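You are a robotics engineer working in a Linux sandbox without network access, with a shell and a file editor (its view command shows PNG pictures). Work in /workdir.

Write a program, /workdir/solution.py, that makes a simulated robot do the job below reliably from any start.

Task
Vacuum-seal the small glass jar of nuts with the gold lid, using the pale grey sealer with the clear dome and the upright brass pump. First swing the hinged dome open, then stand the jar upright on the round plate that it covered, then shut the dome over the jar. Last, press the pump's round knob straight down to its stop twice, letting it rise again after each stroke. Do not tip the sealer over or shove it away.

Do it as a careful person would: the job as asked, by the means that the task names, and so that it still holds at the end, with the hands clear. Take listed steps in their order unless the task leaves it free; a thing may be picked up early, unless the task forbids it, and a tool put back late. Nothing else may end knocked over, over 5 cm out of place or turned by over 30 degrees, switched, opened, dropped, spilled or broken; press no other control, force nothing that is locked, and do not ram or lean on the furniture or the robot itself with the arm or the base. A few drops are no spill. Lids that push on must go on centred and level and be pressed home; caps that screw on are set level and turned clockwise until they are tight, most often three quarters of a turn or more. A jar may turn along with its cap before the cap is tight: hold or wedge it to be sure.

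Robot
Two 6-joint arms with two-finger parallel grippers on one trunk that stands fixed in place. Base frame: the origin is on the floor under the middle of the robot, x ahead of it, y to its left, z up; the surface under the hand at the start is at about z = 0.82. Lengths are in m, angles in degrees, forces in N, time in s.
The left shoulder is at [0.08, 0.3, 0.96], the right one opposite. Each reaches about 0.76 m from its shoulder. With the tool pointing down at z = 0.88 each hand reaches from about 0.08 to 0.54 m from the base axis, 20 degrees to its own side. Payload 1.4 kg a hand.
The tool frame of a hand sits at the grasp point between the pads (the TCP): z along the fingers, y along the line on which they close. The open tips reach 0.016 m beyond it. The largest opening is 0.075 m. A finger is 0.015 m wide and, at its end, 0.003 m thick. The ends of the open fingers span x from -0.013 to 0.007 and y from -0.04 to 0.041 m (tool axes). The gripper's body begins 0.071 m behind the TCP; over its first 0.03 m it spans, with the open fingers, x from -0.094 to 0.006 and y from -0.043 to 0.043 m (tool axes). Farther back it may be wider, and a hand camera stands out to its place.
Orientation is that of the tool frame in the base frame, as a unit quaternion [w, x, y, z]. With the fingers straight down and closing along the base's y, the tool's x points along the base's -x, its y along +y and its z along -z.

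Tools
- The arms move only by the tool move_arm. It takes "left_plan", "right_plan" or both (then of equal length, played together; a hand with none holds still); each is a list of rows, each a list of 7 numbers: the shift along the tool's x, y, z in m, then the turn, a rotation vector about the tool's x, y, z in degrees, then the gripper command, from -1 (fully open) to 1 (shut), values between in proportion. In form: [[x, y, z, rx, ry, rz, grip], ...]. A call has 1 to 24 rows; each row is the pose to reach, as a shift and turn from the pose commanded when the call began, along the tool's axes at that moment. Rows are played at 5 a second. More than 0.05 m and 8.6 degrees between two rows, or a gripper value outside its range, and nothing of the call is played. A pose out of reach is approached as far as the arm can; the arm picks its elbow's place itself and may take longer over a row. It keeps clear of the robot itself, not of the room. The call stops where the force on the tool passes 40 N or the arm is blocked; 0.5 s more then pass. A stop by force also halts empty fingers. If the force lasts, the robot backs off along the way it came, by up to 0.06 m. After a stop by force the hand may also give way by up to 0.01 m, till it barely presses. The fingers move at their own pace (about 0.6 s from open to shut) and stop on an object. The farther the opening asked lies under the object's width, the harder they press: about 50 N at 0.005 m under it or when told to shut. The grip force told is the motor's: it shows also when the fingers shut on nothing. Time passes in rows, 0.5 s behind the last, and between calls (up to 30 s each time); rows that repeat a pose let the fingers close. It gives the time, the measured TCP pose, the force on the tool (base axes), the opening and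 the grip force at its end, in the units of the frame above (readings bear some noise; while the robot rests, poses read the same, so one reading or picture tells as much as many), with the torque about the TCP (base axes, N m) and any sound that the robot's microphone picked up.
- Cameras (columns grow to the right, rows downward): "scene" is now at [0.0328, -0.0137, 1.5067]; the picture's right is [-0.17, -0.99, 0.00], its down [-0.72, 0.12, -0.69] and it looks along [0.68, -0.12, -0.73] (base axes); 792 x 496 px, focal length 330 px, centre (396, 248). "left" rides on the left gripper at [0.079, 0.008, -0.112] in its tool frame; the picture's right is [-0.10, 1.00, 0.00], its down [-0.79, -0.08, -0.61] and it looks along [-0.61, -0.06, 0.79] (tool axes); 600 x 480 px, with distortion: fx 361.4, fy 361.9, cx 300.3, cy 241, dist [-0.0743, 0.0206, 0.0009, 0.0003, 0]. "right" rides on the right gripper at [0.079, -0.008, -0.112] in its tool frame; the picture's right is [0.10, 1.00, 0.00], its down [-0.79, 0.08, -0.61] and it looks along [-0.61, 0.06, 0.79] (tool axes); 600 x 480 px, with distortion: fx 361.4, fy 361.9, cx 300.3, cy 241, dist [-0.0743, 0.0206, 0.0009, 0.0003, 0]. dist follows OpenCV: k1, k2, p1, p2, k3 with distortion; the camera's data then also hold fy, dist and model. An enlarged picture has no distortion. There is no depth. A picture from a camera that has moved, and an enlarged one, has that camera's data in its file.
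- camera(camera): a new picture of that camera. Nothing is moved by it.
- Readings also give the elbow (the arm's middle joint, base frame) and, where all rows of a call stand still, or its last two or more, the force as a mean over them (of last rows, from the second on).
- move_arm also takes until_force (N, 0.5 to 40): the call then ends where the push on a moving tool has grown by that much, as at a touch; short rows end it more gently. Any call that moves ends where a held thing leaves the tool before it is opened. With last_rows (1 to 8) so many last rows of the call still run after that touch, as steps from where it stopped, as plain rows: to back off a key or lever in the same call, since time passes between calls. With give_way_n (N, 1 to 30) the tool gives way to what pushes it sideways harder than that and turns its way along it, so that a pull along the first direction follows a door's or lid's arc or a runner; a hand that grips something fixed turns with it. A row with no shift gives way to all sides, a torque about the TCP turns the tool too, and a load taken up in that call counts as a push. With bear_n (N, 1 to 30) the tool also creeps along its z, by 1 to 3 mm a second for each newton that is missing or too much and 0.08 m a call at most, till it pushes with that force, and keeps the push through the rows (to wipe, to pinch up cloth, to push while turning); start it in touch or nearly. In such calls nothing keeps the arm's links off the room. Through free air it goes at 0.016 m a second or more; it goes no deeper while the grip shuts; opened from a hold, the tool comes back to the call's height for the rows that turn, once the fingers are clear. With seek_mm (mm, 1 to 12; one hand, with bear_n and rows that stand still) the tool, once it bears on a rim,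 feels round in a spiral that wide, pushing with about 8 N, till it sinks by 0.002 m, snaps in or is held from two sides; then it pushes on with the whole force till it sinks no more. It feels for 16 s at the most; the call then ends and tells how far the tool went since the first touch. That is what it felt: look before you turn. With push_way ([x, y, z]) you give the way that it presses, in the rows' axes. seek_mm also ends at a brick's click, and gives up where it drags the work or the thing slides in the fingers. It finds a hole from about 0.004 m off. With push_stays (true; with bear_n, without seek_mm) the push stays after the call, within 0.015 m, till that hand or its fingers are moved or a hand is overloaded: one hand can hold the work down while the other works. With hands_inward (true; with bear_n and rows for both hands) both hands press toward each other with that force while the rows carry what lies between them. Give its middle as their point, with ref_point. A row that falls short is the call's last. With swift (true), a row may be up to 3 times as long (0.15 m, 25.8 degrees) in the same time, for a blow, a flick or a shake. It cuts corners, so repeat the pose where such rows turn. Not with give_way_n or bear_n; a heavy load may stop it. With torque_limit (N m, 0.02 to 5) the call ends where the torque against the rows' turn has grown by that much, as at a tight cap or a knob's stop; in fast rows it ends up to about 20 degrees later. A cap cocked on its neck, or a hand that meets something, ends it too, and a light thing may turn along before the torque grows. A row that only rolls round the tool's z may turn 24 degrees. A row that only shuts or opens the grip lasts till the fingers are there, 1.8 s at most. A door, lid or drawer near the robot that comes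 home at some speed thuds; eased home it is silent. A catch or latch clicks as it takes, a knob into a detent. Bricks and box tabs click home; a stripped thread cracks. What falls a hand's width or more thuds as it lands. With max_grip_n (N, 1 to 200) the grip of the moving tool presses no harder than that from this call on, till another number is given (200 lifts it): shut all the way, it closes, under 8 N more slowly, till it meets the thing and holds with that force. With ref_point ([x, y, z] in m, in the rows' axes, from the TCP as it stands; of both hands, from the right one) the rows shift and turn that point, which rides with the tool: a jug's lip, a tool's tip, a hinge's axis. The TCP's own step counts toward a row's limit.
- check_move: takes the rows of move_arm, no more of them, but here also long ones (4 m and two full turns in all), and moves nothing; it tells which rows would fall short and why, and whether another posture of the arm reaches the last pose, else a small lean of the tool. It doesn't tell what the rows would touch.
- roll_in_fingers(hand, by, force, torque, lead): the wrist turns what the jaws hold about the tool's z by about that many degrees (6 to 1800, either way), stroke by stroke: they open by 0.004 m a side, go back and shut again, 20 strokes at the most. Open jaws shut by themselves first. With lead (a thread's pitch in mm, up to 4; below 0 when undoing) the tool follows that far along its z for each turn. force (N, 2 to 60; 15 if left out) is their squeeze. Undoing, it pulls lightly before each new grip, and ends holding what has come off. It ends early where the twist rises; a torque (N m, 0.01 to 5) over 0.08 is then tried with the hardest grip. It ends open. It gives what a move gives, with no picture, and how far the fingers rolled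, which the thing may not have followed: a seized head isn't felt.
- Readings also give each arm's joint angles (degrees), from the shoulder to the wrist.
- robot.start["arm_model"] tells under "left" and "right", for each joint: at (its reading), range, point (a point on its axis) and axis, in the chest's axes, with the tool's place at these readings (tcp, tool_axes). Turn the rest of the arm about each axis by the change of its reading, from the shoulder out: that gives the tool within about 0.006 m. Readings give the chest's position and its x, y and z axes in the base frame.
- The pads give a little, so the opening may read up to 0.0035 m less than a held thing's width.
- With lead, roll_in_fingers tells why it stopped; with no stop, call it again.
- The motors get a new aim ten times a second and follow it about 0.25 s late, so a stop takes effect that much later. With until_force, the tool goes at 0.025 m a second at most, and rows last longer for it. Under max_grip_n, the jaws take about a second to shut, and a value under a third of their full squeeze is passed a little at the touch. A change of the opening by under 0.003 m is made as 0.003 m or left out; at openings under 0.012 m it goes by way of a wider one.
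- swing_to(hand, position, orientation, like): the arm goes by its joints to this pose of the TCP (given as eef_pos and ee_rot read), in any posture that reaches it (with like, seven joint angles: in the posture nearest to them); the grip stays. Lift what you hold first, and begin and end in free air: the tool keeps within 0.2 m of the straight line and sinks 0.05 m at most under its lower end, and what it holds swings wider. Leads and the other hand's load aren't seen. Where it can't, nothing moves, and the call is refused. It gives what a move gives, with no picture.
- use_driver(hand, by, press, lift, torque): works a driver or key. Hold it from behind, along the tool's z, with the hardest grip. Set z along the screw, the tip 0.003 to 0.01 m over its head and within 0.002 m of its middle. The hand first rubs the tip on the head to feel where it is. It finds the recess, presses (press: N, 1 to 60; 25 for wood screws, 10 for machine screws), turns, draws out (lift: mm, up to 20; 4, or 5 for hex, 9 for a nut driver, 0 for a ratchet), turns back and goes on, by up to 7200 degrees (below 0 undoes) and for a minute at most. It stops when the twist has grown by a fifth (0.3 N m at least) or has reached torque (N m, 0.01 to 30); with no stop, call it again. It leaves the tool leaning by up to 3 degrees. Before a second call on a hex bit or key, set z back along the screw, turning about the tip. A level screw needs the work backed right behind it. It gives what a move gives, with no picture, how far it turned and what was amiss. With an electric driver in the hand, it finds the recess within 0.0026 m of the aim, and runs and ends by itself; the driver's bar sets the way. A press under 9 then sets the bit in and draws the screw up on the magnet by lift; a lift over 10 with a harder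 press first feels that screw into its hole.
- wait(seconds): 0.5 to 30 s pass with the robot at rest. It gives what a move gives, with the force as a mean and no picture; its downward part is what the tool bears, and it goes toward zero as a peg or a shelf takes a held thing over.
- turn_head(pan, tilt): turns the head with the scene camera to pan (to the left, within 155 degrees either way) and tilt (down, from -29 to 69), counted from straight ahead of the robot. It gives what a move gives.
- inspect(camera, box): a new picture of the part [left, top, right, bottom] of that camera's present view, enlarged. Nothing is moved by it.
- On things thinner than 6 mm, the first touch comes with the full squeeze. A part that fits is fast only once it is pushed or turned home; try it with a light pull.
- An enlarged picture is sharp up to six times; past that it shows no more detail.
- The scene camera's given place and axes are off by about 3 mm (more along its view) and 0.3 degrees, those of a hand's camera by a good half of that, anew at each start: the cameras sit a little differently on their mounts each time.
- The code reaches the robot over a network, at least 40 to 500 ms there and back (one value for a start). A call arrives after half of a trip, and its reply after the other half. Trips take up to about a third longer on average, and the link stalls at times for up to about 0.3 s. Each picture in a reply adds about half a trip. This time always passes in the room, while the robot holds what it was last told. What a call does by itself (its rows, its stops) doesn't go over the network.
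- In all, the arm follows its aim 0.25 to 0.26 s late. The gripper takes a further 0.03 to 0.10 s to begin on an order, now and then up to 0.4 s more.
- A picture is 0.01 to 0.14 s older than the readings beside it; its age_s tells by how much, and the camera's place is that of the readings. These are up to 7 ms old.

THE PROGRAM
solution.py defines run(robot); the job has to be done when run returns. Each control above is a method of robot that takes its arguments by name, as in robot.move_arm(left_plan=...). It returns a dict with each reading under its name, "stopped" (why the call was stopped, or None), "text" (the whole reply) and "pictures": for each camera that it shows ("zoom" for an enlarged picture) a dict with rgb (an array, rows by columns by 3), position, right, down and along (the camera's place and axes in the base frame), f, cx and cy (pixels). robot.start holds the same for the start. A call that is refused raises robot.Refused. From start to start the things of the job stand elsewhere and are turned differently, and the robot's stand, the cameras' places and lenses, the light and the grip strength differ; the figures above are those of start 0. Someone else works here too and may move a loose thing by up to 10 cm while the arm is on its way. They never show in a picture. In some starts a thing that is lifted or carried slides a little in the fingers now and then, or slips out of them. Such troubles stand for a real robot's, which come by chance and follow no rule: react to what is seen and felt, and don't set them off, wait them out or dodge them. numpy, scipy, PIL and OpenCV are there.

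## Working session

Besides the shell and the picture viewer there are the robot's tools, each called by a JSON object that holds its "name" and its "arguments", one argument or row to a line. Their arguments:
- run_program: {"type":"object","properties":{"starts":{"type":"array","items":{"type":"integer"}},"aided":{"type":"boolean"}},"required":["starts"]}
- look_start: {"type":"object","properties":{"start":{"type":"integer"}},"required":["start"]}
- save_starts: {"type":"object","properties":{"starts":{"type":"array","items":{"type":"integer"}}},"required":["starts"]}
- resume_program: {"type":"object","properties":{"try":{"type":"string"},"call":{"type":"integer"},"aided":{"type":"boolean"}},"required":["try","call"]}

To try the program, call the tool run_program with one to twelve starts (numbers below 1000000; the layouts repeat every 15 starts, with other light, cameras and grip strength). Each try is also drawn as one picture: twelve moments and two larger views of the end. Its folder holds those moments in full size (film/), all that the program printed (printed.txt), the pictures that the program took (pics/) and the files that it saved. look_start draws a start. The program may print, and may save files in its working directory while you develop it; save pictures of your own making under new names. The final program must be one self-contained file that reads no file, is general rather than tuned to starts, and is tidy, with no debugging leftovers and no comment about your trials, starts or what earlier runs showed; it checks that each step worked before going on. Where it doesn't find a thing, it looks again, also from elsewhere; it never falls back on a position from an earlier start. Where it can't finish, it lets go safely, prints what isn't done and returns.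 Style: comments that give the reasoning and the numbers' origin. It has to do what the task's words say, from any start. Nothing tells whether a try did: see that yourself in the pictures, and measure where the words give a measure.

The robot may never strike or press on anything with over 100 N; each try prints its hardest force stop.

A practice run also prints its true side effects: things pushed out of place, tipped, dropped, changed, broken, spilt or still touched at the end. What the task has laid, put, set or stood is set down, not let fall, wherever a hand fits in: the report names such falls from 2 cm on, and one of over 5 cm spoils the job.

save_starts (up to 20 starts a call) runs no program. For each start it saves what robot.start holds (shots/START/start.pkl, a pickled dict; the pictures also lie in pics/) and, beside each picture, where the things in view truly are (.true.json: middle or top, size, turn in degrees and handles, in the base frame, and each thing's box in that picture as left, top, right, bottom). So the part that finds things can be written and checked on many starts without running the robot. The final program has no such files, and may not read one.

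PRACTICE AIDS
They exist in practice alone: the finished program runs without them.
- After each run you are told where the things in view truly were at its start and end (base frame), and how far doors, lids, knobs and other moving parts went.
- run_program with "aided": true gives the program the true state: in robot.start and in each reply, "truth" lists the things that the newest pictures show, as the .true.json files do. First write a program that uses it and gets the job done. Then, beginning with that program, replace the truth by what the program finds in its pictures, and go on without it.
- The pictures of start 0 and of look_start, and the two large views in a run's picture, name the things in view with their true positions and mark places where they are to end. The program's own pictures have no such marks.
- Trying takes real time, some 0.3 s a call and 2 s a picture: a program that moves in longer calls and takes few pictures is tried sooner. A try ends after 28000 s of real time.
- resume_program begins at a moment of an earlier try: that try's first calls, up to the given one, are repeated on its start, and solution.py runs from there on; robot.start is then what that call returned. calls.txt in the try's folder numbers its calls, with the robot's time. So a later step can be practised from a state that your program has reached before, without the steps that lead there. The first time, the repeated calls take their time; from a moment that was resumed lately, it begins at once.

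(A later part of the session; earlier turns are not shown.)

```bash
cd /workdir; cat src/f_job.py
```

```text
# ---------------------------------------------------------------- the job

class Job:
    def __init__(self, robot):
        self.arms = [Arm(robot, side) for side in ("right", "left")]
        self.bench = Bench(robot)
        self.arm = self.arms[0]  # the one at work
        self.friction, self.pump_force = HINGE_FRICTION, PUMP_FORCE
        self.sealed, self.needle, self.strokes = False, None, 0
        self.tries = collections.Counter()

    def rise(self):
        """Both hands go nearly straight up first: things may stand right beside them."""
        for arm in self.arms:
            start = arm.pose
            arm.park(short_of(start, 0.005, 0.06), short_of(start, max(0.02, start[0, 3] - LANE_X), 0.12))

    def survey(self):
        """Looks the bench over. What isn't found is sought again with the head turned and the hands farther out."""
        for pan, aside in ((0, 0.0), (20, 0.15), (-20, 0.15)):
            if aside:
                for arm in self.arms:
                    arm.park(aside=aside)
            self.bench.look(pan)
            if self.bench.find_sealer() and self.bench.find_jar() and (not self.sealed or self.read_gauge() is not None):
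                return
        raise Trouble("the sealer, its gauge or the upright jar with its lid is not to be seen")

    def steps_left(self):
        """What remains to be done, by the last survey."""
        bench = self.bench
        steps = [self.open_dome, self.place_jar, self.shut_dome, self.pump]
        if bench.jar is None:
            return steps
        # Within 0.015 m the jar's foot is wholly on the plate. Through the glass it is seen less exactly.
        is_open = bench.angle >= WIDE_OPEN
        if distance(bench.jar, bench.sealer) > (0.015 if is_open else 0.025):
            return steps[1:] if is_open else steps
        # The angle is seen to a degree or two. Whether the gasket is tight, only the gauge tells.
        if bench.angle > 4 or not self.sealed:
            return steps[2:]
        return steps[3:] if self.strokes < STROKES else []

    def attempt(self, step):
        """Takes a step and, however that ends, brings the hand back."""
        self.tries[step] += 1
        if self.tries[step] > MOST_TRIES:
            raise Trouble(f"{MOST_TRIES} tries at one step have failed")
        try:
            step()
        except Trouble as trouble:
            print(f"{step.__name__}: {trouble}; looking again.")
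            self.withdraw()
            # A thing that was moved may have been taken for an error of the readings.
            self.arm.error = np.eye(4)
        else:
            self.withdraw()

    def withdraw(self):
        """Opens, backs off along the fingers, rises and parks."""
        arm = self.arm
        if arm.grip != OPEN:
            arm.set_grip(OPEN)
        arm.held = None
        here = arm.pose
        if here[0, 3] > LANE_X + 0.01 or here[2, 3] < LANE_Z - 0.02:
            back = here @ frame([0, 0, -0.10])
            arm.move(back, step=GENTLE)
            arm.park(arm.gate(back))
        else:
            arm.park()

    def nearest_arm(self, point):
        return min(self.arms, key=lambda arm: np.linalg.norm(point - arm.points[0]))

    def take_bearings(self):
        """From here the hand's camera, which looks 38 degrees above the fingers, has the whole sealer in view."""
        self.arm.travel(self.bench.sealer @ tool_pose([-0.18, 0, 0.115], 0, 40), within=0.008)
        self.arm.look("sealer", sealer_outline, self.bench.sealer, FULL_DOUBT)

    # ------------------------------------------------------------ dome

    def open_dome(self):
        """As wide as the arm reaches, and a little short of the stop, where it would shove the sealer."""
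        self.sealed = False
        arc = HandleArc(self.nearest_arm(self.bench.sealer[:3, 3]), self.bench.sealer, range(DOME_STOP - 3, WIDE_OPEN + 1, -1))
        self.take_handle(arc)
        self.swing(arc, arc.widest)
        self.arm.move(self.arm.pose, step=GENTLE)

    def shut_dome(self):
        """The last degrees are eased home. Aiming 7 degrees past the gasket covers the error of the felt
        angle and presses the dome on it with about 2 N; the same call lets off again."""
        arc = HandleArc(self.nearest_arm(self.bench.sealer[:3, 3]), self.bench.sealer, [self.bench.angle])
        self.take_handle(arc)
        if self.bench.angle > 12:
            self.swing(arc, 10)
        marks = np.linspace(arc.felt_angle(), -7, 19)
        self.arm.play([arc.aim(mark, -self.friction) for mark in marks] + [self.arm.aim_for(arc.pose(0))], FAST)
        self.arm.move(self.arm.pose, step=GENTLE)
        self.sealed = True

    def take_handle(self, arc):
        """Pinches the handle from its sides, softly enough for it to pivot between the pads."""
        arm = self.arm = arc.arm
        angle, grasp = self.bench.angle, arc.pose(self.bench.angle)
        self.take_bearings()
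        arm.reach(grasp @ frame([0, 0, -0.12]), grasp @ frame([0, 0, -0.045]), within=0.003)
        arm.look("dome", lambda eye: grasp_outline(eye, angle), self.bench.sealer, SOME_DOUBT)
        arm.reach(grasp @ frame([0, 0, -0.03]), step=GENTLE, within=0.003)
        arm.move(grasp, step=GENTLE)
        arm.set_grip(SHUT, 20)
        if not HANDLE_RADIUS < arm.width < 4 * HANDLE_RADIUS:
            raise Trouble("the fingers missed the dome's handle")

    def swing(self, arc, goal):
        """Leads the handle round in stages of 60 % of what is left; how far it lags after each corrects
        the friction. The first stage is long: a call that ends far behind its aim counts as blocked,
        and the arm gives most while the handle moves up or down."""
        arm, angle = self.arm, self.bench.angle
        sense = np.sign(goal - angle)
        for _ in range(8):
            left = sense * (goal - angle)
            span = max(0.6 * left, min(5, left))
            stop = angle + sense * span
            marks = np.linspace(angle, stop, 1 + max(6, int(span / 3)))  # 3 degrees a row are 0.05 m a second
            try:
                arm.play([arc.aim(mark, sense * self.friction) for mark in (*marks, stop)], FAST)
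            except Trouble:
                self.friction += 2
                raise
            if arm.width < HANDLE_RADIUS:
                raise Trouble("the handle slipped out of the fingers")
            before, angle = angle, arc.felt_angle()
            self.say(angle=angle, friction=self.friction)
            at_stop = left < 8 and abs(angle - before) < 1.5
            if at_stop or sense * (goal - angle) < 1.5:
                return
            # The 0.003 m are the joints' dead band, which is all there is to the give of a stretched arm.
            tangent = arc.tangent(stop)
            give = (arc.aim(stop, 1) - arc.aim(stop, 0))[:3, 3] @ tangent + 0.003
            lag = sense * (arc.pose(stop) - arm.pose)[:3, 3] @ tangent
            self.friction = max(1.0, self.friction + np.clip(lag / give, -2, 2))

    # ------------------------------------------------------------ jar

    def plan_carry(self):
        """Chooses the arm and its poses for taking the jar and for standing it on the plate. The lid is
        loose, so the jar is taken by its glass, from the front. Room round the hand counts most, up to
        0.015 m; then a plain posture, and then the arm whose turn it is."""
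        bench = self.bench
        jar = bench.jar[:3, 3]
        plate = apply(bench.sealer, [0.003, 0, 0])  # the dome's rim sweeps past closest on the near side
        plans = []
        for arm, pitch, skew in itertools.product(self.arms, (27, 30, 35, 40, 45, 50), (0, 10, -10, 20, -20)):
            # At a low pitch the camera under the hand needs the grasp higher up on the glass.
            height = max(0.040, 0.031 + 0.09 * np.cos(np.radians(pitch)) - 0.126 * np.sin(np.radians(pitch)))
            grasp = short_of(tool_pose(jar, arm.bearing(jar) + skew, pitch), 0.002, height)
            yaws = np.linspace(arm.bearing(plate), heading(bench.sealer), 3)
            rests = [short_of(tool_pose(plate, yaw, pitch), 0.002, height) for yaw in yaws]
            rest = max(rests, key=lambda rest: min(bench.clearance([rest]), 0.015))
            room = bench.clearance([grasp, rest] + [short_of(grasp, *stage) for stage in APPROACH])
            in_turn = arm is self.arms[(self.tries[self.place_jar] - 1) // 3 % 2]
            worth = min(room, 0.015) - 0.0002 * (abs(skew) + abs(pitch - 40)) + 0.002 * in_turn
            plans.append((worth, room, arm, grasp, rest))
        for _, room, arm, grasp, rest in sorted(plans, key=lambda plan: -plan[0]):
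            poses = short_of(grasp, 0, 0.05), short_of(rest, 0, 0.02), short_of(grasp, *APPROACH[0]), grasp @ frame([0, 0, -0.10])
            if all(map(arm.reaches, poses)):
                self.say(room=room, arm=arm.side, skew=heading(grasp) - arm.bearing(jar), pitch=np.degrees(np.arcsin(-grasp[2, 2])), yaw=heading(rest) - arm.bearing(plate))
                return arm, grasp, rest
        raise Trouble("no hand reaches both the jar and the plate")

    def place_jar(self):
        self.arm, grasp, rest = self.plan_carry()
        arm, sealer = self.arm, self.bench.sealer
        jar = standing(self.bench.jar[:3, 3], heading(grasp))
        plate = rest @ inverse(grasp) @ jar
        self.take_jar(jar, grasp)
        lifted = short_of(jar, 0, sealer[2, 3] + CARRY_HEIGHT - jar[2, 3])
        try:
            self.carry(lifted, step=SLOW)
            arm.look_at_held()
            # From 0.11 m before the plate, the gasket still shows round the jar.
            self.carry(short_of(plate, 0.11, CARRY_HEIGHT))
            arm.look_at_held()
            arm.look("sealer", sealer_outline, sealer, SOME_DOUBT)
            self.carry(short_of(plate, 0, CARRY_HEIGHT), within=0.003)
            arm.look_at_held()
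        except Trouble:
            if arm.holds_jar():
                arm.move(lifted @ inverse(arm.held), step=GENTLE, force=up(JAR_WEIGHT))
                self.set_down(jar)
            raise
        self.set_down(plate)

    def take_jar(self, jar, grasp):
        """Closes in by stages with a look after each. At the last, the tips are level with the front of
        the glass, and the hand is centred till there is room on both sides."""
        arm = self.arm
        far, near, last = (short_of(grasp, *stage) for stage in APPROACH)
        arm.travel(far, within=0.008)
        arm.look("jar", jar_outline, jar, FULL_DOUBT)
        arm.reach(near, step=GENTLE, within=0.003)
        arm.look("jar", jar_outline, jar)
        for _ in range(3):
            arm.reach(last, step=GENTLE, within=[0.003, 0.0006, 0.003])
            arm.look("jar", jar_outline, jar)
            if abs(apply(inverse(grasp), arm.pose[:3, 3])[1]) < 0.001:
                break
        arm.reach(grasp, step=SLOW, within=0.003)
        arm.look("jar", jar_outline, jar)
        if distance(arm.pose, grasp) > 0.010:
            raise Trouble("the jar isn't between the fingers")
        held = inverse(arm.pose) @ jar
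        arm.set_grip(JAR_PINCH, 35)
        if not arm.holds_jar():
            raise Trouble("the fingers didn't meet the jar's glass")
        arm.held = frame([0, -held[1, 3], 0]) @ held  # the fingers centre it

    def carry(self, place, step=GENTLE, within=0.004):
        self.arm.reach(place @ inverse(self.arm.held), step=step, within=within, force=up(JAR_WEIGHT))
        if not self.arm.holds_jar():
            raise Trouble("the jar slipped out of the fingers")

    def set_down(self, place):
        """Lowers the jar, hands its weight over and presses a little, which makes up for 0.007 m of error
        in height. Then the arm relaxes, so that it doesn't jump when the fingers open."""
        arm = self.arm
        goal = place @ inverse(arm.held)
        arm.play([arm.aim_for(goal, up(force)) for force in (JAR_WEIGHT, -0.7, -0.7)], SLOW)
        arm.move(arm.pose, step=SLOW)

    # ------------------------------------------------------------ pump

    def read_gauge(self):
        """Counts a stroke if the vacuum has grown by a full one since the last reading. Gives the growth
        in strokes, or None if the needle isn't seen."""
        needle = self.bench.needle()
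        if needle is None:
            return None
        before = needle if self.needle is None else self.needle
        growth = (needle - before) / (GAUGE_SPAN - before) / STROKE_SHARE
        self.say(needle=needle, growth=growth)
        self.strokes += int(growth > 0.94)  # the needle is read to about 2 % of a stroke
        self.needle = needle
        return growth

    def pump(self):
        """Presses with the underside of the nearly level fingers, which is wide and flat where the tips are
        not. A gap of 0.006 m between them lets them straddle the middle of the knob."""
        sealer = self.bench.sealer
        knob = apply(sealer, (*PUMP_AT, KNOB[-1][1]))
        arm = self.arm = self.nearest_arm(knob)
        touch = tool_pose(knob, arm.bearing(knob), 8) @ frame(-PRESS_POINT)
        self.take_bearings()
        arm.grip = 0.006
        arm.reach(short_of(arm.pose, 0, 0.08), short_of(touch, 0.10, 0.04), short_of(touch, 0.04, 0.03), within=0.004)
        arm.look("pump", knob_outline, sealer, SOME_DOUBT)
        while self.strokes < STROKES:
            arm.reach(short_of(touch, 0, 0.015), step=GENTLE, within=0.003)
            arm.look("pump", knob_outline, sealer)
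            arm.reach(short_of(touch, 0, 0.004), step=SLOW, within=[0.004, 0.0015, 0.003])
            self.stroke(touch)
            before, growth = self.strokes, self.read_gauge()
            if growth is None:
                raise Trouble("the gauge is not to be seen")
            if growth < 0.3:
                self.sealed = False
                raise Trouble("the gauge shows no suction")
            if self.strokes == before:
                self.pump_force = min(self.pump_force + 4, 33)  # stays under the robot's stop at 40 N
                raise Trouble("the gauge shows less than a full stroke")

    def stroke(self, touch):
        """Down and up again in one call, with the force rising as the spring's does, so that the fingers
        go straight. A call that ended at the bottom, far behind its aim, would count as blocked."""
        arm = self.arm
        down = [arm.aim_for(short_of(touch, 0, -share * PUMP_STROKE), up(-share * self.pump_force))
                for share in np.linspace(0, 1, 11)]
        above = arm.aim_for(short_of(touch, 0, 0.03))
        try:
            arm.play(down[1:] + down[::-1] + [above], FAST)
        except Trouble:
            # A soft spring lets the knob rest on its stop for long enough to end the call.
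            arm.play([above])
            arm.renew_aim()

    def say(self, **values):
        print("   ", " ".join(f"{k}={np.round(v, 4) if v is not None and not isinstance(v, str) else v}" for k, v in values.items()))


class HandleArc:
    """The hand's poses along the arc of the dome's handle. It can't turn with the dome, since it would end
    up behind it, so the handle pivots between the pads. The hand starts at a pitch of 35 degrees and
    levels out to 20. Where the open handle is far off, it stretches: down to a pitch of 8, at which its
    camera still clears the jar, and up to 10 degrees toward the arm's own line."""

    def __init__(self, arm, sealer, wishes):
        """Settles on the first of the wished widest angles that is in reach, with the least stretch."""
        self.arm, self.sealer = arm, sealer
        self.skew = np.clip(arm.bearing(sealer[:3, 3]) - heading(sealer), -10, 10)
        self.widest = next((angle for angle in wishes if arm.reaches(self.stretched(angle, 1), 0.004)), wishes[-1])
        self.stretch = next((s for s in np.linspace(0, 1, 6) if arm.reaches(self.stretched(self.widest, s), 0.012)), 1)

    def stretched(self, angle, stretch):
        share = min(1.0, angle / WIDE_OPEN)
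        yaw, pitch = share * stretch * self.skew, 35 - share * (15 + 12 * stretch)
        return self.sealer @ tool_pose(apply(dome_swing(angle), HANDLE_GRIP), yaw, pitch)

    def pose(self, angle):
        return self.stretched(angle, self.stretch)

    def tangent(self, angle):
        return unit((self.pose(angle + 1) - self.pose(angle - 1))[:3, 3])

    def aim(self, angle, push):
        """The command that bears the dome's weight and pushes it open with so much more."""
        weight = DOME_WEIGHT * np.cos(np.radians(angle + DOME_LEAN))
        return self.arm.aim_for(self.pose(angle), (push + weight) * self.tangent(angle))

    def felt_angle(self):
        now, shut = apply(inverse(self.sealer), self.arm.pose[:3, 3]) - HINGE, HANDLE_GRIP - HINGE
        return np.degrees(np.arctan2(now[2], -now[0]) - np.arctan2(shut[2], -shut[0]))


def run(robot):
    job = Job(robot)
    try:
        job.rise()
        job.survey()
        while job.steps_left():
            job.attempt(job.steps_left()[0])
            job.survey()
    except Trouble as trouble:
        job.arm.let_go()
        left = ", ".join(step.__name__.replace("_", " ") for step in job.steps_left())
        print(f"Gave up: {trouble}. Not done: {left or 'the last check'}.")
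    else:
        print("The jar stands under the shut dome, and the gauge shows two full strokes.")
```

```bash
cd /workdir; cat dev/wrap.py; echo ------; cat dev/replay.py; echo ------; cat dev/x_move.py; echo ------; cat dev/sum.sh; echo -----; cat dev/fp9.py; echo; ls runs | tail -30; nproc
```

```text
# ================================================================ development logging
import pickle as _pk, time as _time, traceback as _tb, sys as _sys
from PIL import Image as _Im
np.set_printoptions(precision=4, suppress=True, linewidth=200)
import builtins as _bi
_OUT = []
def print(*a):
    t = ' '.join(str(x) for x in a); _OUT.append(t)
    if not t.startswith('  ') or 'note:' in t: _bi.print(t)
_LOOKS = []
class _Proxy:
    def __init__(s, robot):
        s._r = robot; s.start = robot.start; s.Refused = robot.Refused; s.log = []; s.truth = {}; s.t = 0
        s._note('start', {}, robot.start)
    def _note(s, n, k, r):
        e = {a: b for a, b in r.items() if a != 'pictures'}
        e['pictures'] = {c: {a: b for a, b in p.items() if a != 'rgb'} for c, p in r.get('pictures', {}).items()}
        for t in r.get('truth', []): s.truth[t['name']] = t
        s.t = r.get('time', s.t); s.log.append((n, k, e))
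        if n == 'move_arm':
            x = [l for l in r['text'].split('\n') if not l.startswith(('left_', 'right_', 'chest', 'head', 'time', 'left joints', 'right joints', 'stops so'))]
            if x: print(f'  #{len(s.log)-1} note:', x)
    def __getattr__(s, n):
        def f(**k):
            r = getattr(s._r, n)(**k); s._note(n, k, r); return r
        return f
_P = None; _IMS = []
def _overlay(view, outline, pose, text):
    img = (np.clip(view.rgb, 0, 1) * 255).astype(np.uint8)
    ends, px, n, sh = view.lay(outline, pose); off, cl, iv = view.edges(px, n, sh, 1.5)
    for p, c, v in zip(px, cl, iv):
        m = p.mean(0); q = m + (p - m) * 0.6
        cv2.line(img, tuple(np.int32(q[0] * 16)), tuple(np.int32(q[1] * 16)), (0, 255, 0) if c > .5 else (255, 0, 255) if v else (0, 0, 255), 1, cv2.LINE_AA, 4)
    cv2.putText(img, text, (4, 18), 0, 0.6, (0, 255, 255), 2, cv2.LINE_AA)
    return img
_find = View.find
def _find2(self, outline, place, spread):
    x, s = _find(self, outline, place, spread)
    who = _sys._getframe(1); name = who.f_locals.get('name', who.f_code.co_name); tag = f'#{len(_P.log)-1} {name} {s:.2f}'
    extra = ''
    if len(x) == 6: extra = f'{(x[:3]*1000).round(1)} {np.degrees(x[3:]).round(1)}'
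    elif name == 'look_at_held': extra = f'{(x[:3]*1000).round(1)}'
    elif name == '__init__': extra = f'{(x[:3]*1000).round(1)}'
    else: extra = f'{place(x)[:3,3].round(3)}'
    print(' ', tag, extra)
    L = who.f_locals
    if isinstance(L.get('self'), Arm) and name != '__init__':
        a = L['self']; _LOOKS.append(dict(call=len(_P.log)-1, name=name, side=a.side, pose=a.pose, read=a.read, mount=a.mount, held=a.held, width=a.width, thing=L.get('pose'), doubt=spread, x=x, support=s, angle=_JOB[0].bench.angle))
    if name != '__init__': _Im.fromarray(_overlay(self, outline, place(x), tag)).save(f'fit_{len(_P.log)-1:03d}.jpg', quality=88)
    return x, s
View.find = _find2
_reach = Arm.reach
def _reach2(self, *g, **k):
    n = len(_P.log)
    try: _reach(self, *g, **k)
    finally:
        print(f'  #{len(_P.log)-1} reach calls={len(_P.log)-n} miss={(apply(inverse(g[-1]), self.pose[:3,3])*1000).round(1)} rot={np.degrees(turn_between(g[-1][:3,:3], self.pose[:3,:3])).round(1)} trim={np.degrees(self.trim).round(1)} w={self.width}')
Arm.reach = _reach2
_sg = Arm.set_grip
def _sg2(self, *a, **k):
    _sg(self, *a, **k); print(f'  #{len(_P.log)-1} grip w={self.width} f={_P.log[-1][2][self.side+"_finger_force"]}')
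Arm.set_grip = _sg2
_JOB = []
_sv = Job.survey
def _sv2(self):
    _JOB[:] = [self]; _sv(self); T = _P.truth; b = self.bench
    print(f'  t={_P.t} angle={b.angle} jar-plate={((b.jar-b.sealer)[:3,3]*1000).round(0)} nb={len(b.neighbours)}', *([f"TRUE angle={T['vacuum bell'].get('now')} jar-plate={((np.array(T['nut jar']['centre'])-T['vacuum bell']['pivot']+[.088,0,-.032])*1000).round(0)}"] if 'nut jar' in T and 'vacuum bell' in T else []))
Job.survey = _sv2
_at = Job.attempt
def _at2(self, step):
    print(' ', '=====', step.__name__); _at(self, step)
Job.attempt = _at2
_run = run
VERBOSE = __VERBOSE__
def run(robot):
    global _P
    _P = _Proxy(robot)
    try: _run(_P)
    except Exception: print(_tb.format_exc())
    finally: _pk.dump(_P.log, open('log.pkl', 'wb')); _pk.dump(_LOOKS, open('looks.pkl', 'wb')); open('dev.txt', 'w').write('\n'.join(_OUT) + '\n')
------
"""replays the chain of hand looks of tries with the present code: python3 dev/replay.py 'PRIOR=0.008' dirs"""
import sys, pickle, os; sys.path.insert(0,'dev')
os.environ['OMP_NUM_THREADS']='1'; os.environ['OPENBLAS_NUM_THREADS']='1'
import S, data, numpy as np, cv2
from multiprocessing import Pool
cv2.setNumThreads(1)
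exec(sys.argv[1], S.__dict__)
def mkview(L,pic):
    v=S.View(pic); seat=v.pose@S.inverse(L['mount'])
    for c in (*S.finger_edges(L['width']), S.PALM): v.hide(S.apply(seat,c))
    return v,seat
def one(d):
    Ls=pickle.load(open(d+'/looks.pkl','rb')); P=data.by_call(d); E={'left':np.eye(4),'right':np.eye(4)}; out=[]
    for L in Ls:
        pic=P[L['call']][1]; v,seat=mkview(L,pic); n=L['name']; s=L['side']
        if n=='look_at_held': continue
        if L['held'] is not None: v.hide(S.silhouette(v.eye,S.apply(seat@L['held'],S.turned((0,0),S.JAR_BODY+S.LID))))
        a=L['angle']
        ol={'sealer':S.sealer_outline,'dome':lambda e:S.grasp_outline(e,a),'jar':S.jar_outline,'pump':S.knob_outline}[n]
        pose=L['read']@E[s]
        place=lambda x: v.pose@S.inverse(pose@S.hand_error(x)@L['mount'])@L['thing']
        x,sup=v.find(ol,place,L['doubt'])
        E[s]=E[s]@S.hand_error(x); tip=S.hand_error(x)[:3,3]*1000
        kind=n+('_open' if n=='dome' and a>20 else '')+('_held' if L['held'] is not None else '')+('_F' if L['doubt'][0]>0.0055 else '_S' if L['doubt'][0]>0.004 else '_s')
        out.append((d,L['call'],kind,sup,tip,np.degrees(x[3:]),float(np.sum((x/L['doubt'])**2))))
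    return out
if __name__=='__main__':
    with Pool(8) as p: R=sum(p.map(one,sys.argv[2:]),[])
    np.set_printoptions(precision=1,suppress=True)
    for k in sorted({r[2] for r in R}):
        rs=[r for r in R if r[2]==k]; t=np.array([r[4] for r in rs]); a=np.array([r[5] for r in rs]); s=[r[3] for r in rs]
        print(f'{k:16s} n={len(rs):3d} sup min={min(s):.2f} mean={np.mean(s):.2f} tip mean',t.mean(0),'sd',t.std(0),'max',abs(t).max(0),'rot mean',a.mean(0),'sd',a.std(0), f'chi2 max={max(r[6] for r in rs):.0f}')
    for r in R:
        if r[2].endswith('_s') and abs(r[4]).max()>4.5 or r[2]=='dome_S' and abs(r[4]).max()>7: print('  ',r[0],r[1],r[2],f'{r[3]:.2f}',r[4],r[5])
------


_at3 = Job.attempt
_MOVES = {225: (-0.10, 0), 122: (0.0, 0.04), 214: (0.025, -0.02), 141: (-0.045, 0), 181: (0.05, 0.0), 116: (0.0, -0.07)}
def _at4(self, step):
    if step == self.place_jar and not self.tries[step]:
        m = _MOVES[round(_P.truth['nut jar']['centre'][1] * 1000)]
        print('  jar truly moved by', m)
        self.bench.jar = frame([-m[0], -m[1], 0]) @ self.bench.jar
    if step == self.shut_dome: raise Trouble('dev stop')
    _at3(self, step)
Job.attempt = _at4
------
#!/bin/bash
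# short digest of tries
for d in "$@"; do echo "== $d"; grep -v "reach calls\|find_\|needle 0\|__init__" $d/dev.txt | sed -e 's/^ *//' -e 's/angle=\([-0-9]*\)\.[0-9]* friction=\([0-9]*\.[0-9]\)[0-9]*/\1\/\2/' -e 's/  */ /g' -e 's/\[ /[/g' | tr '\n' ';' | sed 's/=====/\n/g'; echo; done
-----
"""look_at_held with simulated slides: seeds"""
import sys, pickle, os, glob, time; sys.path.insert(0,'dev')
from fp8 import *
G6=[(a,b) for a in (0,0.012,0.024) for b in (0,-0.012)]
G9=[(a,b) for a in (0,0.012,0.024) for b in (0,-0.012,0.012)]
CASES={'seeds6':([],G6,0.005),'norm_seeds6':(NORM,G6,0.005),'norm_long':(NORM+[('reaches=(8, 6, 4, 3, 2, 2)','reaches=(12, 8, 6, 4, 3, 2, 2)')],[(0,0)],0.01),'norm_seeds6_7':(NORM,G6,0.007)}
def run(d):
    Ls=pickle.load(open(d+'/looks.pkl','rb')); P=data.by_call(d); out=[]
    for name,(subs,G,sp) in CASES.items():
      variant(subs); rng=np.random.default_rng(1+len(Ls))
      for L in Ls:
        if L['name']!='look_at_held' or L['support']<0.66: continue
        v,seat=mkview(L,P[L['call']][1])
        true=S.frame(L['x'])@L['held']; down=-true[:3,2]; fwd=true[:3,0]
        for dz,dx in [(0,0),(rng.uniform(0,.025),rng.uniform(-.015,.005))]:
            belief=S.frame(-dz*down-dx*fwd)@true; t=time.time(); res=[]
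            for a,b in G:
                seed=belief@S.frame([b,0,-a])
                x,s=v.find(S.jar_outline,lambda x: seat@S.frame(x)@seed,[sp,0.001,sp]); pose=S.frame(x)@seed
                res.append((s-2*S.distance(pose,belief),s,pose))
            _,s,pose=max(res,key=lambda r:r[0]); e=(pose-true)[:3,3]
            out.append((name,s,L['support'],e@down*1000,e@fwd*1000,time.time()-t,dz))
    return out
if __name__=='__main__':
    dirs=[d for d in sorted(glob.glob('runs/01[4-8]_*')+glob.glob('runs/025_*')) if os.path.exists(d+'/looks.pkl') and not d.startswith('runs/015')]
    with Pool(2) as p: R=sum(p.map(run,dirs,1),[])
    for name in CASES:
      for z in (False,True):
        A=np.array([r[1:] for r in R if r[0]==name and (r[6]>0)==z]); bad=np.hypot(A[:,2],A[:,3])>5
        print(name,'slid' if z else 'still',len(A),'bad',bad.sum(),'of these with support >= the true one',np.sum(A[bad,0]>=A[bad,1]-0.01),'time',A[:,4].mean().round(2), A[bad,2:4].round().tolist()[:20])

013_start16
014_start21
014_start22
014_start23
014_start24
015_start25
015_start26
015_start27
015_start28
015_start29
016_start26
017_start30
017_start33
017_start40
017_start42
017_start43
017_start44
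018_start40
019_start40
020_start40
021_start40
022_start40
023_start40
024_start40
025_start45
025_start46
025_start47
025_start48
025_start49
025_start50
2
```

```bash
cd /workdir; cat dev/slip3.py; echo ------; cat dev/fp8.py; echo -----; cat dev/jar.py; cp -r src tmp/src_backup_$(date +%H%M)
```

```text
import pickle,sys,numpy as np
log=pickle.load(open('runs/017_start40/log.pkl','rb'))
g=float(sys.argv[1])
calls=[]
for i in (46,47):
    k=dict(log[i][1]); p=np.array(k['right_plan']); p[:,6]=g; k['right_plan']=p.tolist(); calls.append(k)
open('solution.py','w').write(f'''
import numpy as np
from scipy.spatial.transform import Rotation as R
CALLS={calls!r}
def show(r):
    print(r.get("time"), r.get("right_eef_pos")[2], r.get("right_gripper_width"), r.get("right_finger_force"), r.get("stopped"), [(t["centre"],t["tilt"]) for t in r.get("truth",[]) if t["name"].startswith("nut jar")][:2 if r.get("stopped") else 1])
    return r.get("stopped")
def run(robot):
    top=np.array(CALLS[1]["right_plan"][-1]); Q=R.from_rotvec(top[3:6],degrees=True)
    back=np.r_[-Q.inv().apply(top[:3]),-top[3:6]]
    down=[np.r_[back*min(1,s/10),top[6]].tolist() for s in range(1,13)]
    for n in range(6):
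        robot.move_arm(**CALLS[0])
        if show(robot.move_arm(**CALLS[1])): break
        r=robot.move_arm(right_plan=down)
        if r["stopped"]: show(r); break
        robot.move_arm(right_plan=[[0,0,0,0,0,0,-1]]*3)
    robot.camera(camera="right")
''')
------
"""look_at_held with simulated slides: variants of the search"""
import sys, pickle, os, glob, inspect, time, textwrap; sys.path.insert(0,'dev')
from fp import *
SRC=open('src/c_see.py').read()
def variant(subs):
    s=SRC
    for a,b in subs: assert a in s,a; s=s.replace(a,b)
    exec(s,S.__dict__)
NORM=[("""            score = slide(field, (pixels.mean(axis=1) + warping @ warp) / 2 + 2 * span, normals, span)
""","""            spots = (pixels.mean(axis=1) + warping @ warp) / 2 + 2 * span
            free = np.pad(self.free[::2, ::2], ((2 * span[1],) * 2, (2 * span[0],) * 2))
            score = slide(field, spots, normals, span) / np.maximum(slide(free, spots, normals * 0 + [1, 0], span), 0.35)
""")]
EACH=[("for v, u in peaks(score, 3, count):","for v, u in peaks(score, 3, 1):"),("if len(best) < count and sum(np.linalg.norm(entry[2] - other[2]) < 8 for other in best) < 2:","if len(best) < 2 * count:")]
V={'norm':NORM,'each':EACH,'norm_each':NORM+EACH,'cost':[('SPREAD_COST * np','0.003 * np')],'each_cost':EACH+[('SPREAD_COST * np','0.003 * np')],
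 'each_long':EACH+[('reaches=(8, 6, 4, 3, 2, 2)','reaches=(12, 8, 6, 4, 3, 2, 2)')]}
def run(d):
    Ls=pickle.load(open(d+'/looks.pkl','rb')); P=data.by_call(d); out=[]
    for name,subs in V.items():
      variant(subs)
      for L in Ls:
        if L['name']!='look_at_held' or L['support']<0.66: continue
        v,seat=mkview(L,P[L['call']][1])
        true=S.frame(L['x'])@L['held']; down=-true[:3,2]; fwd=true[:3,0]
        for dz,dx in [(0.01,-0.005),(0.02,-0.012)]:
            belief=S.frame(-dz*down-dx*fwd)@true; t=time.time()
            x,s=v.find(S.jar_outline,lambda x: seat@S.frame(x)@belief,[0.01,0.001,0.01])
            e=(S.frame(x)@belief-true)[:3,3]
            out.append((name,s,L['support'],e@down*1000,e@fwd*1000,time.time()-t))
    return out
if __name__=='__main__':
    dirs=[d for d in sorted(glob.glob('runs/01[4-8]_*')+glob.glob('runs/025_*')) if os.path.exists(d+'/looks.pkl') and not d.startswith('runs/015')]
    with Pool(2) as p: R=sum(p.map(run,dirs,1),[])
    for name in V:
        A=np.array([r[1:] for r in R if r[0]==name]); bad=np.hypot(A[:,2],A[:,3])>6
        print(name,len(A),'bad',bad.sum(),'of these with support >= the true one',np.sum(A[bad,0]>=A[bad,1]-0.01),'time',A[:,4].mean().round(2), A[bad,3].round().tolist()[:20])
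-----
import pickle, sys, numpy as np
d=sys.argv[1]; log=pickle.load(open(d+'/log.pkl','rb')); side=sys.argv[4] if len(sys.argv)>4 else 'right'
for i in range(int(sys.argv[2]), min(len(log)-1,int(sys.argv[3]))+1):
    n,k,e=log[i]; T={t['name']:t for t in e.get('truth',[])}
    if n!='move_arm': continue
    p=k.get(side+'_plan',[])
    print(f"#{i} t={e['time']} r={len(p)} {e[side+'_eef_pos']} w={e[side+'_gripper_width']}", *[f"{n[:9]}{T[n]['centre']}/{T[n]['tilt']}" for n in ('nut jar','nut jar lid','candle mould') if n in T], 'STOP' if e['stopped'] else '')
```

```bash
cd /workdir; cat dev/fp.py; echo ------; cat dev/fp5.py; echo -----; cat dev/fp6.py; echo ----; cat dev/fp7.py; cat dev/S.py; for d in runs/025_start4[5-9] runs/025_start50; do dev/sum.sh $d; done
```

```text
"""true and false fits of the jar in hand pictures, with displaced beliefs"""
import sys, pickle, os, glob; sys.path.insert(0,'dev')
os.environ['OMP_NUM_THREADS']='1'; os.environ['OPENBLAS_NUM_THREADS']='1'
import S, data, numpy as np, cv2
from multiprocessing import Pool
cv2.setNumThreads(1)
def mkview(L,pic):
    v=S.View(pic); seat=v.pose@S.inverse(L['mount'])
    for c in (*S.finger_edges(L['width']), S.PALM): v.hide(S.apply(seat,c))
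    return v,seat
def one(d):
    Ls=pickle.load(open(d+'/looks.pkl','rb')); P=data.by_call(d); out=[]; rng=np.random.default_rng(len(Ls)); stage=0
    for L in Ls:
        if L['name']!='jar' or L['support']<0.66: continue
        stage=0 if L['doubt'][0]>0.005 else stage+1
        v,seat=mkview(L,P[L['call']][1])
        def placer(thing): return lambda x: v.pose@S.inverse(L['pose']@S.hand_error(x)@L['mount'])@thing
        true=placer(L['thing'])(L['x'])
        out.append((d,L['call'],stage,0,True,true))
        if stage>1: continue
        for r in (0.025,0.04,0.06,0.09):
            for a in rng.uniform(0,6.283)+np.arange(3)*2.094:
                place=placer(S.frame([r*np.cos(a),r*np.sin(a),0])@L['thing'])
                x,s=v.find(S.jar_outline,place,L['doubt']); pose=place(x)
                pts=[(0,0,0),(0,0,.093)]
                ok=np.abs(v.project(S.apply(pose,pts))-v.project(S.apply(true,pts))).max()<5
                out.append((d,L['call'],stage,r,ok,pose))
    return out
if __name__=='__main__':
    dirs=[d for d in sorted(glob.glob('runs/01[2-8]_*')+glob.glob('runs/025_*')) if os.path.exists(d+'/looks.pkl') and not d.startswith('runs/015')]
    with Pool(2) as p: R=sum(p.map(one,dirs,1),[])
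    pickle.dump(R,open('tmp/fp.pkl','wb')); print(len(R))
------
import sys, pickle, os, glob; sys.path.insert(0,'dev')
from fp import *
def run(d):
    Ls=pickle.load(open(d+'/looks.pkl','rb')); P=data.by_call(d); out=[]; rng=np.random.default_rng(len(Ls)); stage=0
    for L in Ls:
        if L['name']!='jar' or L['support']<0.66: continue
        stage=0 if L['doubt'][0]>0.005 else stage+1
        v,seat=mkview(L,P[L['call']][1])
        def placer(thing): return lambda x: v.pose@S.inverse(L['pose']@S.hand_error(x)@L['mount'])@thing
        true=placer(L['thing'])(L['x'])
        cases=[(0,0)]+([(r,a) for r in (0.025,0.04,0.06,0.09) for a in rng.uniform(0,6.283)+np.arange(3)*2.094] if stage<2 else [])
        for r,a in cases:
            thing=S.frame([r*np.cos(a),r*np.sin(a),0])@L['thing']; res=[]
            for back in (0,0.02,0.04,0.06,0.08,-0.025,-0.05):
                place=placer(S.short_of(thing,back,0))
                x,s=v.find(S.jar_outline,place,L['doubt']); pose=place(x)
                res.append((s,pose[:3,3]-true[:3,3],np.sum((x/L['doubt'])**2)))
                if res[0][0]<0.5: break
            out.append((d,L['call'],stage,r,res))
    return out
if __name__=='__main__':
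    dirs=[d for d in sorted(glob.glob('runs/01[2-8]_*')+glob.glob('runs/025_*')) if os.path.exists(d+'/looks.pkl') and not d.startswith('runs/015')]
    with Pool(2) as p: R=sum(p.map(run,dirs,1),[])
    pickle.dump(R,open('tmp/fp5.pkl','wb')); print(len(R))
-----
import pickle, numpy as np
R=pickle.load(open('tmp/fp5.pkl','rb')); n=np.linalg.norm
for use in ([1,2,3,4,5,6],[1,2,3],[2,4],[1,3]):
  for th in (0.5,0.6,0.65):
    def moved(res): return res[0][0]<th or any(res[i][0]>res[0][0]+0.02 and n(res[i][1]-res[0][1])>0.008 for i in use)
    fa=[r for r in R if r[3]==0 and moved(r[4])]
    miss=[r for r in R if r[3]>0 and not moved(r[4]) and n(r[4][0][1])>0.012]
    print(use,th,'false alarms',len(fa),[(r[2],round(r[4][0][0],2)) for r in fa],'missed',len(miss),'of',sum(r[3]>0 for r in R),[(r[2],round(r[4][0][0],2),round(n(r[4][0][1])*1000)) for r in miss] if th>.55 and len(use)==6 else '')
----
"""look_at_held with simulated slides"""
import sys, pickle, os, glob; sys.path.insert(0,'dev')
from fp import *
SP=[0.005,0.01,0.015]
def run(d):
    Ls=pickle.load(open(d+'/looks.pkl','rb')); P=data.by_call(d); out=[]; rng=np.random.default_rng(len(Ls))
    for L in Ls:
        if L['name']!='look_at_held': continue
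        v,seat=mkview(L,P[L['call']][1])
        real=L['support']<0.66
        true=S.frame(L['x'])@L['held']; down=-true[:3,2]; fwd=true[:3,0]
        for dz,dx in [(0,0)]+([] if real else [(0.01,-0.005),(0.02,-0.012),(0.022,0.005)]):
            belief=(L['held'] if real else S.frame(-dz*down-dx*fwd)@true); res=[]
            for sp in SP:
                x,s=v.find(S.jar_outline,lambda x: seat@S.frame(x)@belief,[sp,0.001,sp])
                e=(S.frame(x)@belief-(belief if real else true))[:3,3]
                res.append((s,e@down*1000,e@fwd*1000))
            out.append((d,L['call'],real,dz,res))
    return out
if __name__=='__main__':
    dirs=[d for d in sorted(glob.glob('runs/01[4-8]_*')+glob.glob('runs/025_*')) if os.path.exists(d+'/looks.pkl') and not d.startswith('runs/015')]
    with Pool(2) as p: R=sum(p.map(run,dirs,1),[])
    np.set_printoptions(precision=2,suppress=True)
    for r in R:
        if r[2]: print(r[0],r[1],np.array(r[4]).tolist() and np.round(r[4],2).tolist())
    for dz in (0,0.01,0.02,0.022):
        A=np.array([r[4] for r in R if not r[2] and r[3]==dz])
        for i,sp in enumerate(SP): print(dz,sp,len(A),'sup min',A[:,i,0].min().round(2),'down err',np.percentile(abs(A[:,i,1]),[50,90,100]),'fwd err',np.percentile(abs(A[:,i,2]),[50,90,100]),'bad',np.sum(np.hypot(A[:,i,1],A[:,i,2])>6))
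import glob
for _f in sorted(glob.glob('/workdir/src/[a-z]_*.py')): exec(compile(open(_f).read(),_f,'exec'))
== runs/025_start45
t=9.7 angle=0.0 jar-plate=[-152. 245. -31.] nb=3 TRUE angle=-0.0 jar-plate=[-152. 245. -30.];
 open_dome;#11 sealer 0.94 [-1.3 4.7 3.4] [2. -1.4 -3. ];#13 dome 0.93 [0.7 0.5 -0.8] [-0.3 0.2 -0.1];#16 grip w=0.0109 f=22.9;50/3.5;71/3.5;79/3.7;84/3.6;#22 grip w=0.0748 f=0.0;t=52.7 angle=82.0 jar-plate=[-152. 245. -30.] nb=3 TRUE angle=82.0 jar-plate=[-152. 245. -30.];jar truly moved by (-0.1, 0);
 place_jar;room=0.0182 arm=left skew=-0.0 pitch=40.0 yaw=0.0;#32 jar 0.49 [-0.5 3.3 -5. ] [-2.9 0.3 1.5];place_jar: the left hand doesn't see the jar where it was; looking again.;t=66.3 angle=82.0 jar-plate=[-152. 245. -30.] nb=3 TRUE angle=82.0 jar-plate=[-152. 245. -30.];
 place_jar;room=0.025 arm=right skew=0.0 pitch=40.0 yaw=0.0;#42 jar 0.90 [-1.9 -3.3 2.9] [1. 2.7 0.7];#46 jar 0.83 [1.2 -1.4 0.5] [0.3 0.4 0.1];#49 jar 0.83 [-0.6 -1.3 2.3] [-0.1 0.1 0.5];#51 jar 0.77 [-1.2 -0.1 1.4] [0.2 0.3 -0.3];#52 grip w=0.071 f=30.4;#55 look_at_held 0.77 [-0.7 -0.1 0.3];#58 look_at_held 0.75 [0. 0. 0.];#59 sealer 0.93 [0.2 4. -3.5] [-1.2 -1.5 -0.5];#62 look_at_held 0.73 [0. 0. 0.];#65 grip w=0.075 f=0.1;t=120.0 angle=82.5 jar-plate=[1. 1. 0.] nb=3 TRUE angle=82.0 jar-plate=[2. 1. 0.];Gave up: dev stop. Not done: shut dome, pump.;
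== runs/025_start46
t=10.2 angle=0.0 jar-plate=[-183. 191. -30.] nb=3 TRUE angle=-0.0 jar-plate=[-183. 192. -30.];
 open_dome;#11 sealer 0.95 [1.8 -8.2 7.9] [-0.4 3. -1.6];#14 dome 0.93 [1.4 0.4 -0.1] [-0.7 -0.1 -0.5];#17 grip w=0.0109 f=23.1;48/3.5;67/3.3;74/3.4;79/3.6;#23 grip w=0.0748 f=0.0;t=55.7 angle=76.0 jar-plate=[-183. 191. -30.] nb=2 TRUE angle=76.2 jar-plate=[-183. 192. -30.];jar truly moved by (0.0, 0.04);
 place_jar;room=0.0191 arm=right skew=0.0 pitch=40.0 yaw=-10.2695;#33 jar 0.91 [13.1 -14. -22.7] [3.3 1.6 3.8];#36 jar 0.80 [3.1 -4.3 -2.5] [0.7 0.4 0.5];#38 jar 0.78 [3.3 -2.2 -0.8] [0.2 -0.6 0.3];#41 jar 0.79 [2.1 0.4 -0.1] [-0.1 -0.5 0. ];#43 jar 0.79 [1.1 -3.4 0.8] [-0.1 0. 0.7];#44 grip w=0.0706 f=30.1;#50 look_at_held 0.77 [-0.1 -0.6 -0.4];#53 look_at_held 0.75 [0. 0. 0.];#54 sealer 0.35 [-3.9 10.2 5.8] [-1.4 0.4 -0.9];place_jar: the right hand doesn't see the sealer where it was; looking again.;#58 grip w=0.075 f=0.0;t=116.6 angle=76.0 jar-plate=[-183. 186. -30.] nb=3 TRUE angle=76.2 jar-plate=[-182. 187. -30.];
 place_jar;room=0.0191 arm=right skew=0.0 pitch=40.0 yaw=-10.2696;#68 jar 0.88 [2.9 -2.4 3.8] [0.4 4.4 0.8];#71 jar 0.85 [-1.2 -2.9 0.9] [0.5 0.2 0.3];#75 jar 0.76 [1.1 0.4 -0.1] [-0. -0. -0.1];#77 jar 0.75 [2.9 -2.6 0.1] [0.1 -0.5 0.3];#78 grip w=0.0703 f=30.8;#81 look_at_held 0.78 [-0.3 -0.6 0.2];#84 look_at_held 0.72 [0. 0. 0.];#85 sealer 0.91 [-3.3 1. 3.7] [-2.2 -0.3 -2.4];#88 look_at_held 0.74 [0.2 -0.1 -0.2];#91 grip w=0.075 f=0.1;t=171.9 angle=76.0 jar-plate=[3. -3. 0.] nb=2 TRUE angle=76.3 jar-plate=[4. -4. 0.];Gave up: dev stop. Not done: shut dome, pump.;
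== runs/025_start47
t=9.0 angle=0.0 jar-plate=[-223. 283. -30.] nb=3 TRUE angle=-0.0 jar-plate=[-224. 284. -30.];
 open_dome;#11 sealer 0.95 [3.7 2.3 6.9] [2.1 -0.3 -3.1];#14 dome 0.94 [1. 2.2 -0.7] [-0.3 0.3 -0.1];#17 grip w=0.0109 f=22.8;52/3.5;71/3.0;80/3.0;85/2.8;#23 grip w=0.075 f=0.1;t=49.0 angle=81.0 jar-plate=[-223. 283. -30.] nb=4 TRUE angle=81.5 jar-plate=[-224. 284. -30.];jar truly moved by (0.025, -0.02);
 place_jar;room=0.0258 arm=right skew=0.0 pitch=40.0 yaw=0.0;#33 jar 0.80 [-7. 9.4 4.4] [-3.1 2.9 -1.6];#36 jar 0.83 [2.1 6. -2. ] [-0.8 0.3 -0.8];#42 jar 0.84 [1.4 0.8 3.1] [-0. -0.4 -0.2];#44 jar 0.71 [0.4 3.1 0.3] [-0.2 -0. -0.3];#45 grip w=0.0693 f=24.8;#48 look_at_held 0.75 [0.2 -0.2 0.4];#52 look_at_held 0.74 [0.1 0.3 -0.2];#53 sealer 0.63 [0.9 -17.9 2.7] [3.2 -1.8 3. ];#56 look_at_held 0.77 [0.7 0.1 -0.6];#59 grip w=0.075 f=0.0;t=102.0 angle=81.0 jar-plate=[-2. -7. -0.] nb=4 TRUE angle=81.5 jar-plate=[-2. -6. 0.];Gave up: dev stop. Not done: shut dome, pump.;
== runs/025_start48
t=9.4 angle=0.0 jar-plate=[24. 220. -31.] nb=3 TRUE angle=-0.0 jar-plate=[24. 221. -30.];
 open_dome;#11 sealer 0.95 [1. -0.2 9.2] [2.7 -0.7 -3. ];#14 dome 0.92 [1.5 1.1 -0.6] [-0.2 0.5 -0. ];#17 grip w=0.0109 f=18.0;50/3.5;70/3.8;79/4.0;84/4.0;#23 grip w=0.075 f=0.2;t=53.5 angle=85.0 jar-plate=[24. 220. -31.] nb=3 TRUE angle=85.5 jar-plate=[24. 221. -30.];jar truly moved by (-0.045, 0);
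 place_jar;room=0.016 arm=left skew=0.0 pitch=40.0 yaw=0.0;#33 jar 0.61 [-0.8 8.1 -8.8] [-2.3 0.5 -1.8];#35 jar 0.54 [-2.1 -0.6 -0.6] [0.4 -0.7 -0.4];#44 jar 0.39 [0. 0. 0.] [0. 0. 0.];place_jar: the left hand doesn't see the jar where it was; looking again.;t=82.1 angle=85.0 jar-plate=[38. 221. -31.] nb=3 TRUE angle=85.5 jar-plate=[37. 222. -30.];
 place_jar;room=0.0218 arm=right skew=-10.0 pitch=40.0 yaw=0.0;#54 jar 0.88 [-2.2 -2. 1.4] [0.4 2.9 0.7];#57 jar 0.84 [-0.8 0.8 2.4] [-0.6 0.6 0.5];#59 jar 0.78 [0.6 1.4 0.1] [-0. -0.1 -0.3];#62 jar 0.78 [0.5 -0.1 -0.5] [-0. 0.2 0. ];#63 grip w=0.0711 f=37.2;#65 note: ['stopped in row 2 (right hand): the held thing left the tool; the commanded pose is now the measured one'];place_jar: stopped in row 2 (right hand): the held thing left the tool; the commanded pose is now the measured one; looking again.;#66 grip w=0.0748 f=0.2;t=118.7 angle=85.0 jar-plate=[39. 223. -31.] nb=2 TRUE angle=85.5 jar-plate=[39. 224. -30.];
 place_jar;room=0.0134 arm=right skew=0.0 pitch=40.0 yaw=0.0;#76 jar 0.88 [0.2 -1.6 9.7] [2.5 3.3 -1.8];#79 jar 0.82 [2.1 -1.1 2.7] [0. -0.6 0.4];#82 jar 0.83 [-1.5 0.1 -1. ] [-0.1 0.8 0.1];#84 jar 0.75 [-0.3 0.3 0.9] [-0. 0.4 -0. ];#85 grip w=0.0692 f=29.5;#88 look_at_held 0.57 [-0.5 0.4 20.9];#91 look_at_held 0.64 [6.6 -1. 0.6];#92 sealer 0.93 [0.5 2.6 -1.9] [-0.3 -1. 0.1];#94 look_at_held 0.64 [0. 0. 0.];#97 grip w=0.075 f=0.0;t=169.0 angle=85.5 jar-plate=[-20. -10. -0.] nb=3 TRUE angle=85.5 jar-plate=[-20. -10. 0.];
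 place_jar;room=0.0257 arm=left skew=0.0 pitch=40.0 yaw=-0.0;#107 jar 0.85 [-0.4 0.5 7.7] [-2.1 3.6 2.1];#109 jar 0.82 [1.2 1. -0.3] [-0.5 0.2 0.3];#114 jar 0.80 [2.7 0.9 0.7] [-0.2 -0.7 -0. ];#116 jar 0.75 [-1.7 2.4 0.9] [0.2 0.4 -0.7];#117 grip w=0.0713 f=36.5;#120 look_at_held 0.73 [0. 0. 0.];#122 look_at_held 0.76 [0. 0. 0.];#123 sealer 0.66 [2. -1.3 2.1] [1.4 -0.7 1.3];#126 look_at_held 0.75 [-1. -0.1 0.8];#129 grip w=0.075 f=0.1;t=217.0 angle=86.0 jar-plate=[3. 3. -0.] nb=3 TRUE angle=85.6 jar-plate=[4. 3. 0.];Gave up: dev stop. Not done: shut dome, pump.;
== runs/025_start49
t=8.8 angle=0.0 jar-plate=[-195. 250. -29.] nb=3 TRUE angle=-0.0 jar-plate=[-195. 251. -30.];
 open_dome;#11 sealer 0.94 [6. 8.9 -15.8] [-1.4 -3.2 1. ];#15 dome 0.93 [-1.2 -0.4 -1.4] [0. -0.2 -0.3];#19 grip w=0.011 f=24.7;50/3.5;70/3.5;79/3.7;85/3.5;#25 grip w=0.0745 f=0.1;t=48.0 angle=83.0 jar-plate=[-195. 250. -29.] nb=3 TRUE angle=83.5 jar-plate=[-195. 251. -30.];jar truly moved by (0.05, 0.0);
 place_jar;room=0.0258 arm=right skew=0.0 pitch=40.0 yaw=-0.0;#35 jar 0.49 [-2.9 -0. -4.5] [1.3 0.1 -1.5];place_jar: the right hand doesn't see the jar where it was; looking again.;t=61.6 angle=83.0 jar-plate=[-195. 250. -29.] nb=3 TRUE angle=83.5 jar-plate=[-195. 251. -30.];
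 place_jar;room=0.0258 arm=right skew=-0.0 pitch=40.0 yaw=0.0;#45 jar 0.75 [-6.4 9.6 -4.9] [-1.9 -3. -3. ];#48 jar 0.80 [2.2 1.9 -0.9] [-0.6 0.1 0.2];#51 jar 0.79 [-0.2 2.3 -0.1] [-0.2 0.4 -0.3];#55 jar 0.76 [-1.7 -1.4 0.7] [0.4 0.5 -0.1];#62 jar 0.79 [0. 0. 0.] [0. 0. 0.];#65 jar 0.71 [3.4 2.2 -0.7] [-0.1 -0.6 -0.3];#66 grip w=0.0703 f=31.0;#69 look_at_held 0.71 [0. 0. 0.];#70 note: ['stopped in row 4 (right hand): the held thing left the tool; the commanded pose is now the measured one'];place_jar: stopped in row 4 (right hand): the held thing left the tool; the commanded pose is now the measured one; looking again.;#71 grip w=0.0745 f=0.1;t=104.6 angle=83.0 jar-plate=[-192. 242. -30.] nb=4 TRUE angle=83.5 jar-plate=[-192. 243. -30.];
 place_jar;room=0.0258 arm=right skew=0.0 pitch=40.0 yaw=-0.0;#81 jar 0.80 [-11.5 9.2 -5.5] [-2. -1.9 -3. ];#83 jar 0.80 [4.7 3.6 -2.9] [-0.3 0. -0.7];#88 jar 0.82 [2.2 1.3 2.8] [-0.2 -1. -0.1];#92 jar 0.80 [0.9 0.2 -0.4] [-0. 0.5 -0. ];#95 jar 0.68 [-0.9 2.6 -0.6] [-0.3 0.6 -0.1];#96 grip w=0.0693 f=26.5;#99 look_at_held 0.71 [1.1 -0.4 -1. ];#103 look_at_held 0.66 [0. 0. 0.];#104 sealer 0.94 [6. -3.2 -6.5] [3.2 -2.1 2.4];#107 look_at_held 0.72 [0.8 0.4 -1.2];#110 grip w=0.075 f=0.1;t=154.8 angle=84.0 jar-plate=[6. 1. -1.] nb=3 TRUE angle=83.5 jar-plate=[6. 1. 0.];Gave up: dev stop. Not done: shut dome, pump.;
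== runs/025_start50
t=8.6 angle=0.0 jar-plate=[-68. 232. -31.] nb=3 TRUE angle=-0.0 jar-plate=[-69. 232. -30.];
 open_dome;#11 sealer 0.94 [1.9 -0.1 -6.6] [0.3 -0.5 0.2];#13 dome 0.93 [-0.5 1. -0.9] [-0.1 0.1 -0.2];#17 grip w=0.0107 f=16.5;51/3.5;71/3.2;80/3.3;85/2.9;#23 grip w=0.0747 f=0.1;t=46.7 angle=83.0 jar-plate=[-67. 232. -31.] nb=3 TRUE angle=83.0 jar-plate=[-69. 232. -30.];jar truly moved by (0.0, -0.07);
 place_jar;room=0.025 arm=right skew=0.0 pitch=40.0 yaw=0.0;#33 jar 0.50 [5. -9. 6.8] [2. 2.6 2.7];#36 jar 0.37 [1.7 3.7 1.2] [-0.3 0.2 -0.8];place_jar: the right hand doesn't see the jar where it was; looking again.;t=63.2 angle=83.0 jar-plate=[-46. 240. -30.] nb=2 TRUE angle=83.0 jar-plate=[-48. 240. -30.];
 place_jar;room=0.0255 arm=right skew=0.0 pitch=40.0 yaw=0.0;#46 jar 0.87 [-2.4 0.8 -2. ] [-0.2 0.6 -0.2];#49 jar 0.79 [0.1 0.5 -2.3] [-0.5 0.7 0.5];#53 jar 0.81 [1.5 2.1 -0.2] [0.2 0.1 -0.7];#55 jar 0.76 [0.9 0.2 2. ] [0.1 -0.6 -0.1];#56 grip w=0.071 f=35.5;#59 look_at_held 0.78 [0.3 0.1 -0.5];#62 look_at_held 0.72 [0. 0. 0.];#63 sealer 0.95 [0.7 -0.1 -4.4] [0.6 -0.7 0.8];#66 look_at_held 0.72 [0. 0. 0.];#69 grip w=0.0751 f=0.1;t=105.8 angle=83.0 jar-plate=[3. -0. 0.] nb=3 TRUE angle=83.1 jar-plate=[3. -1. 0.];Gave up: dev stop. Not done: shut dome, pump.;
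```

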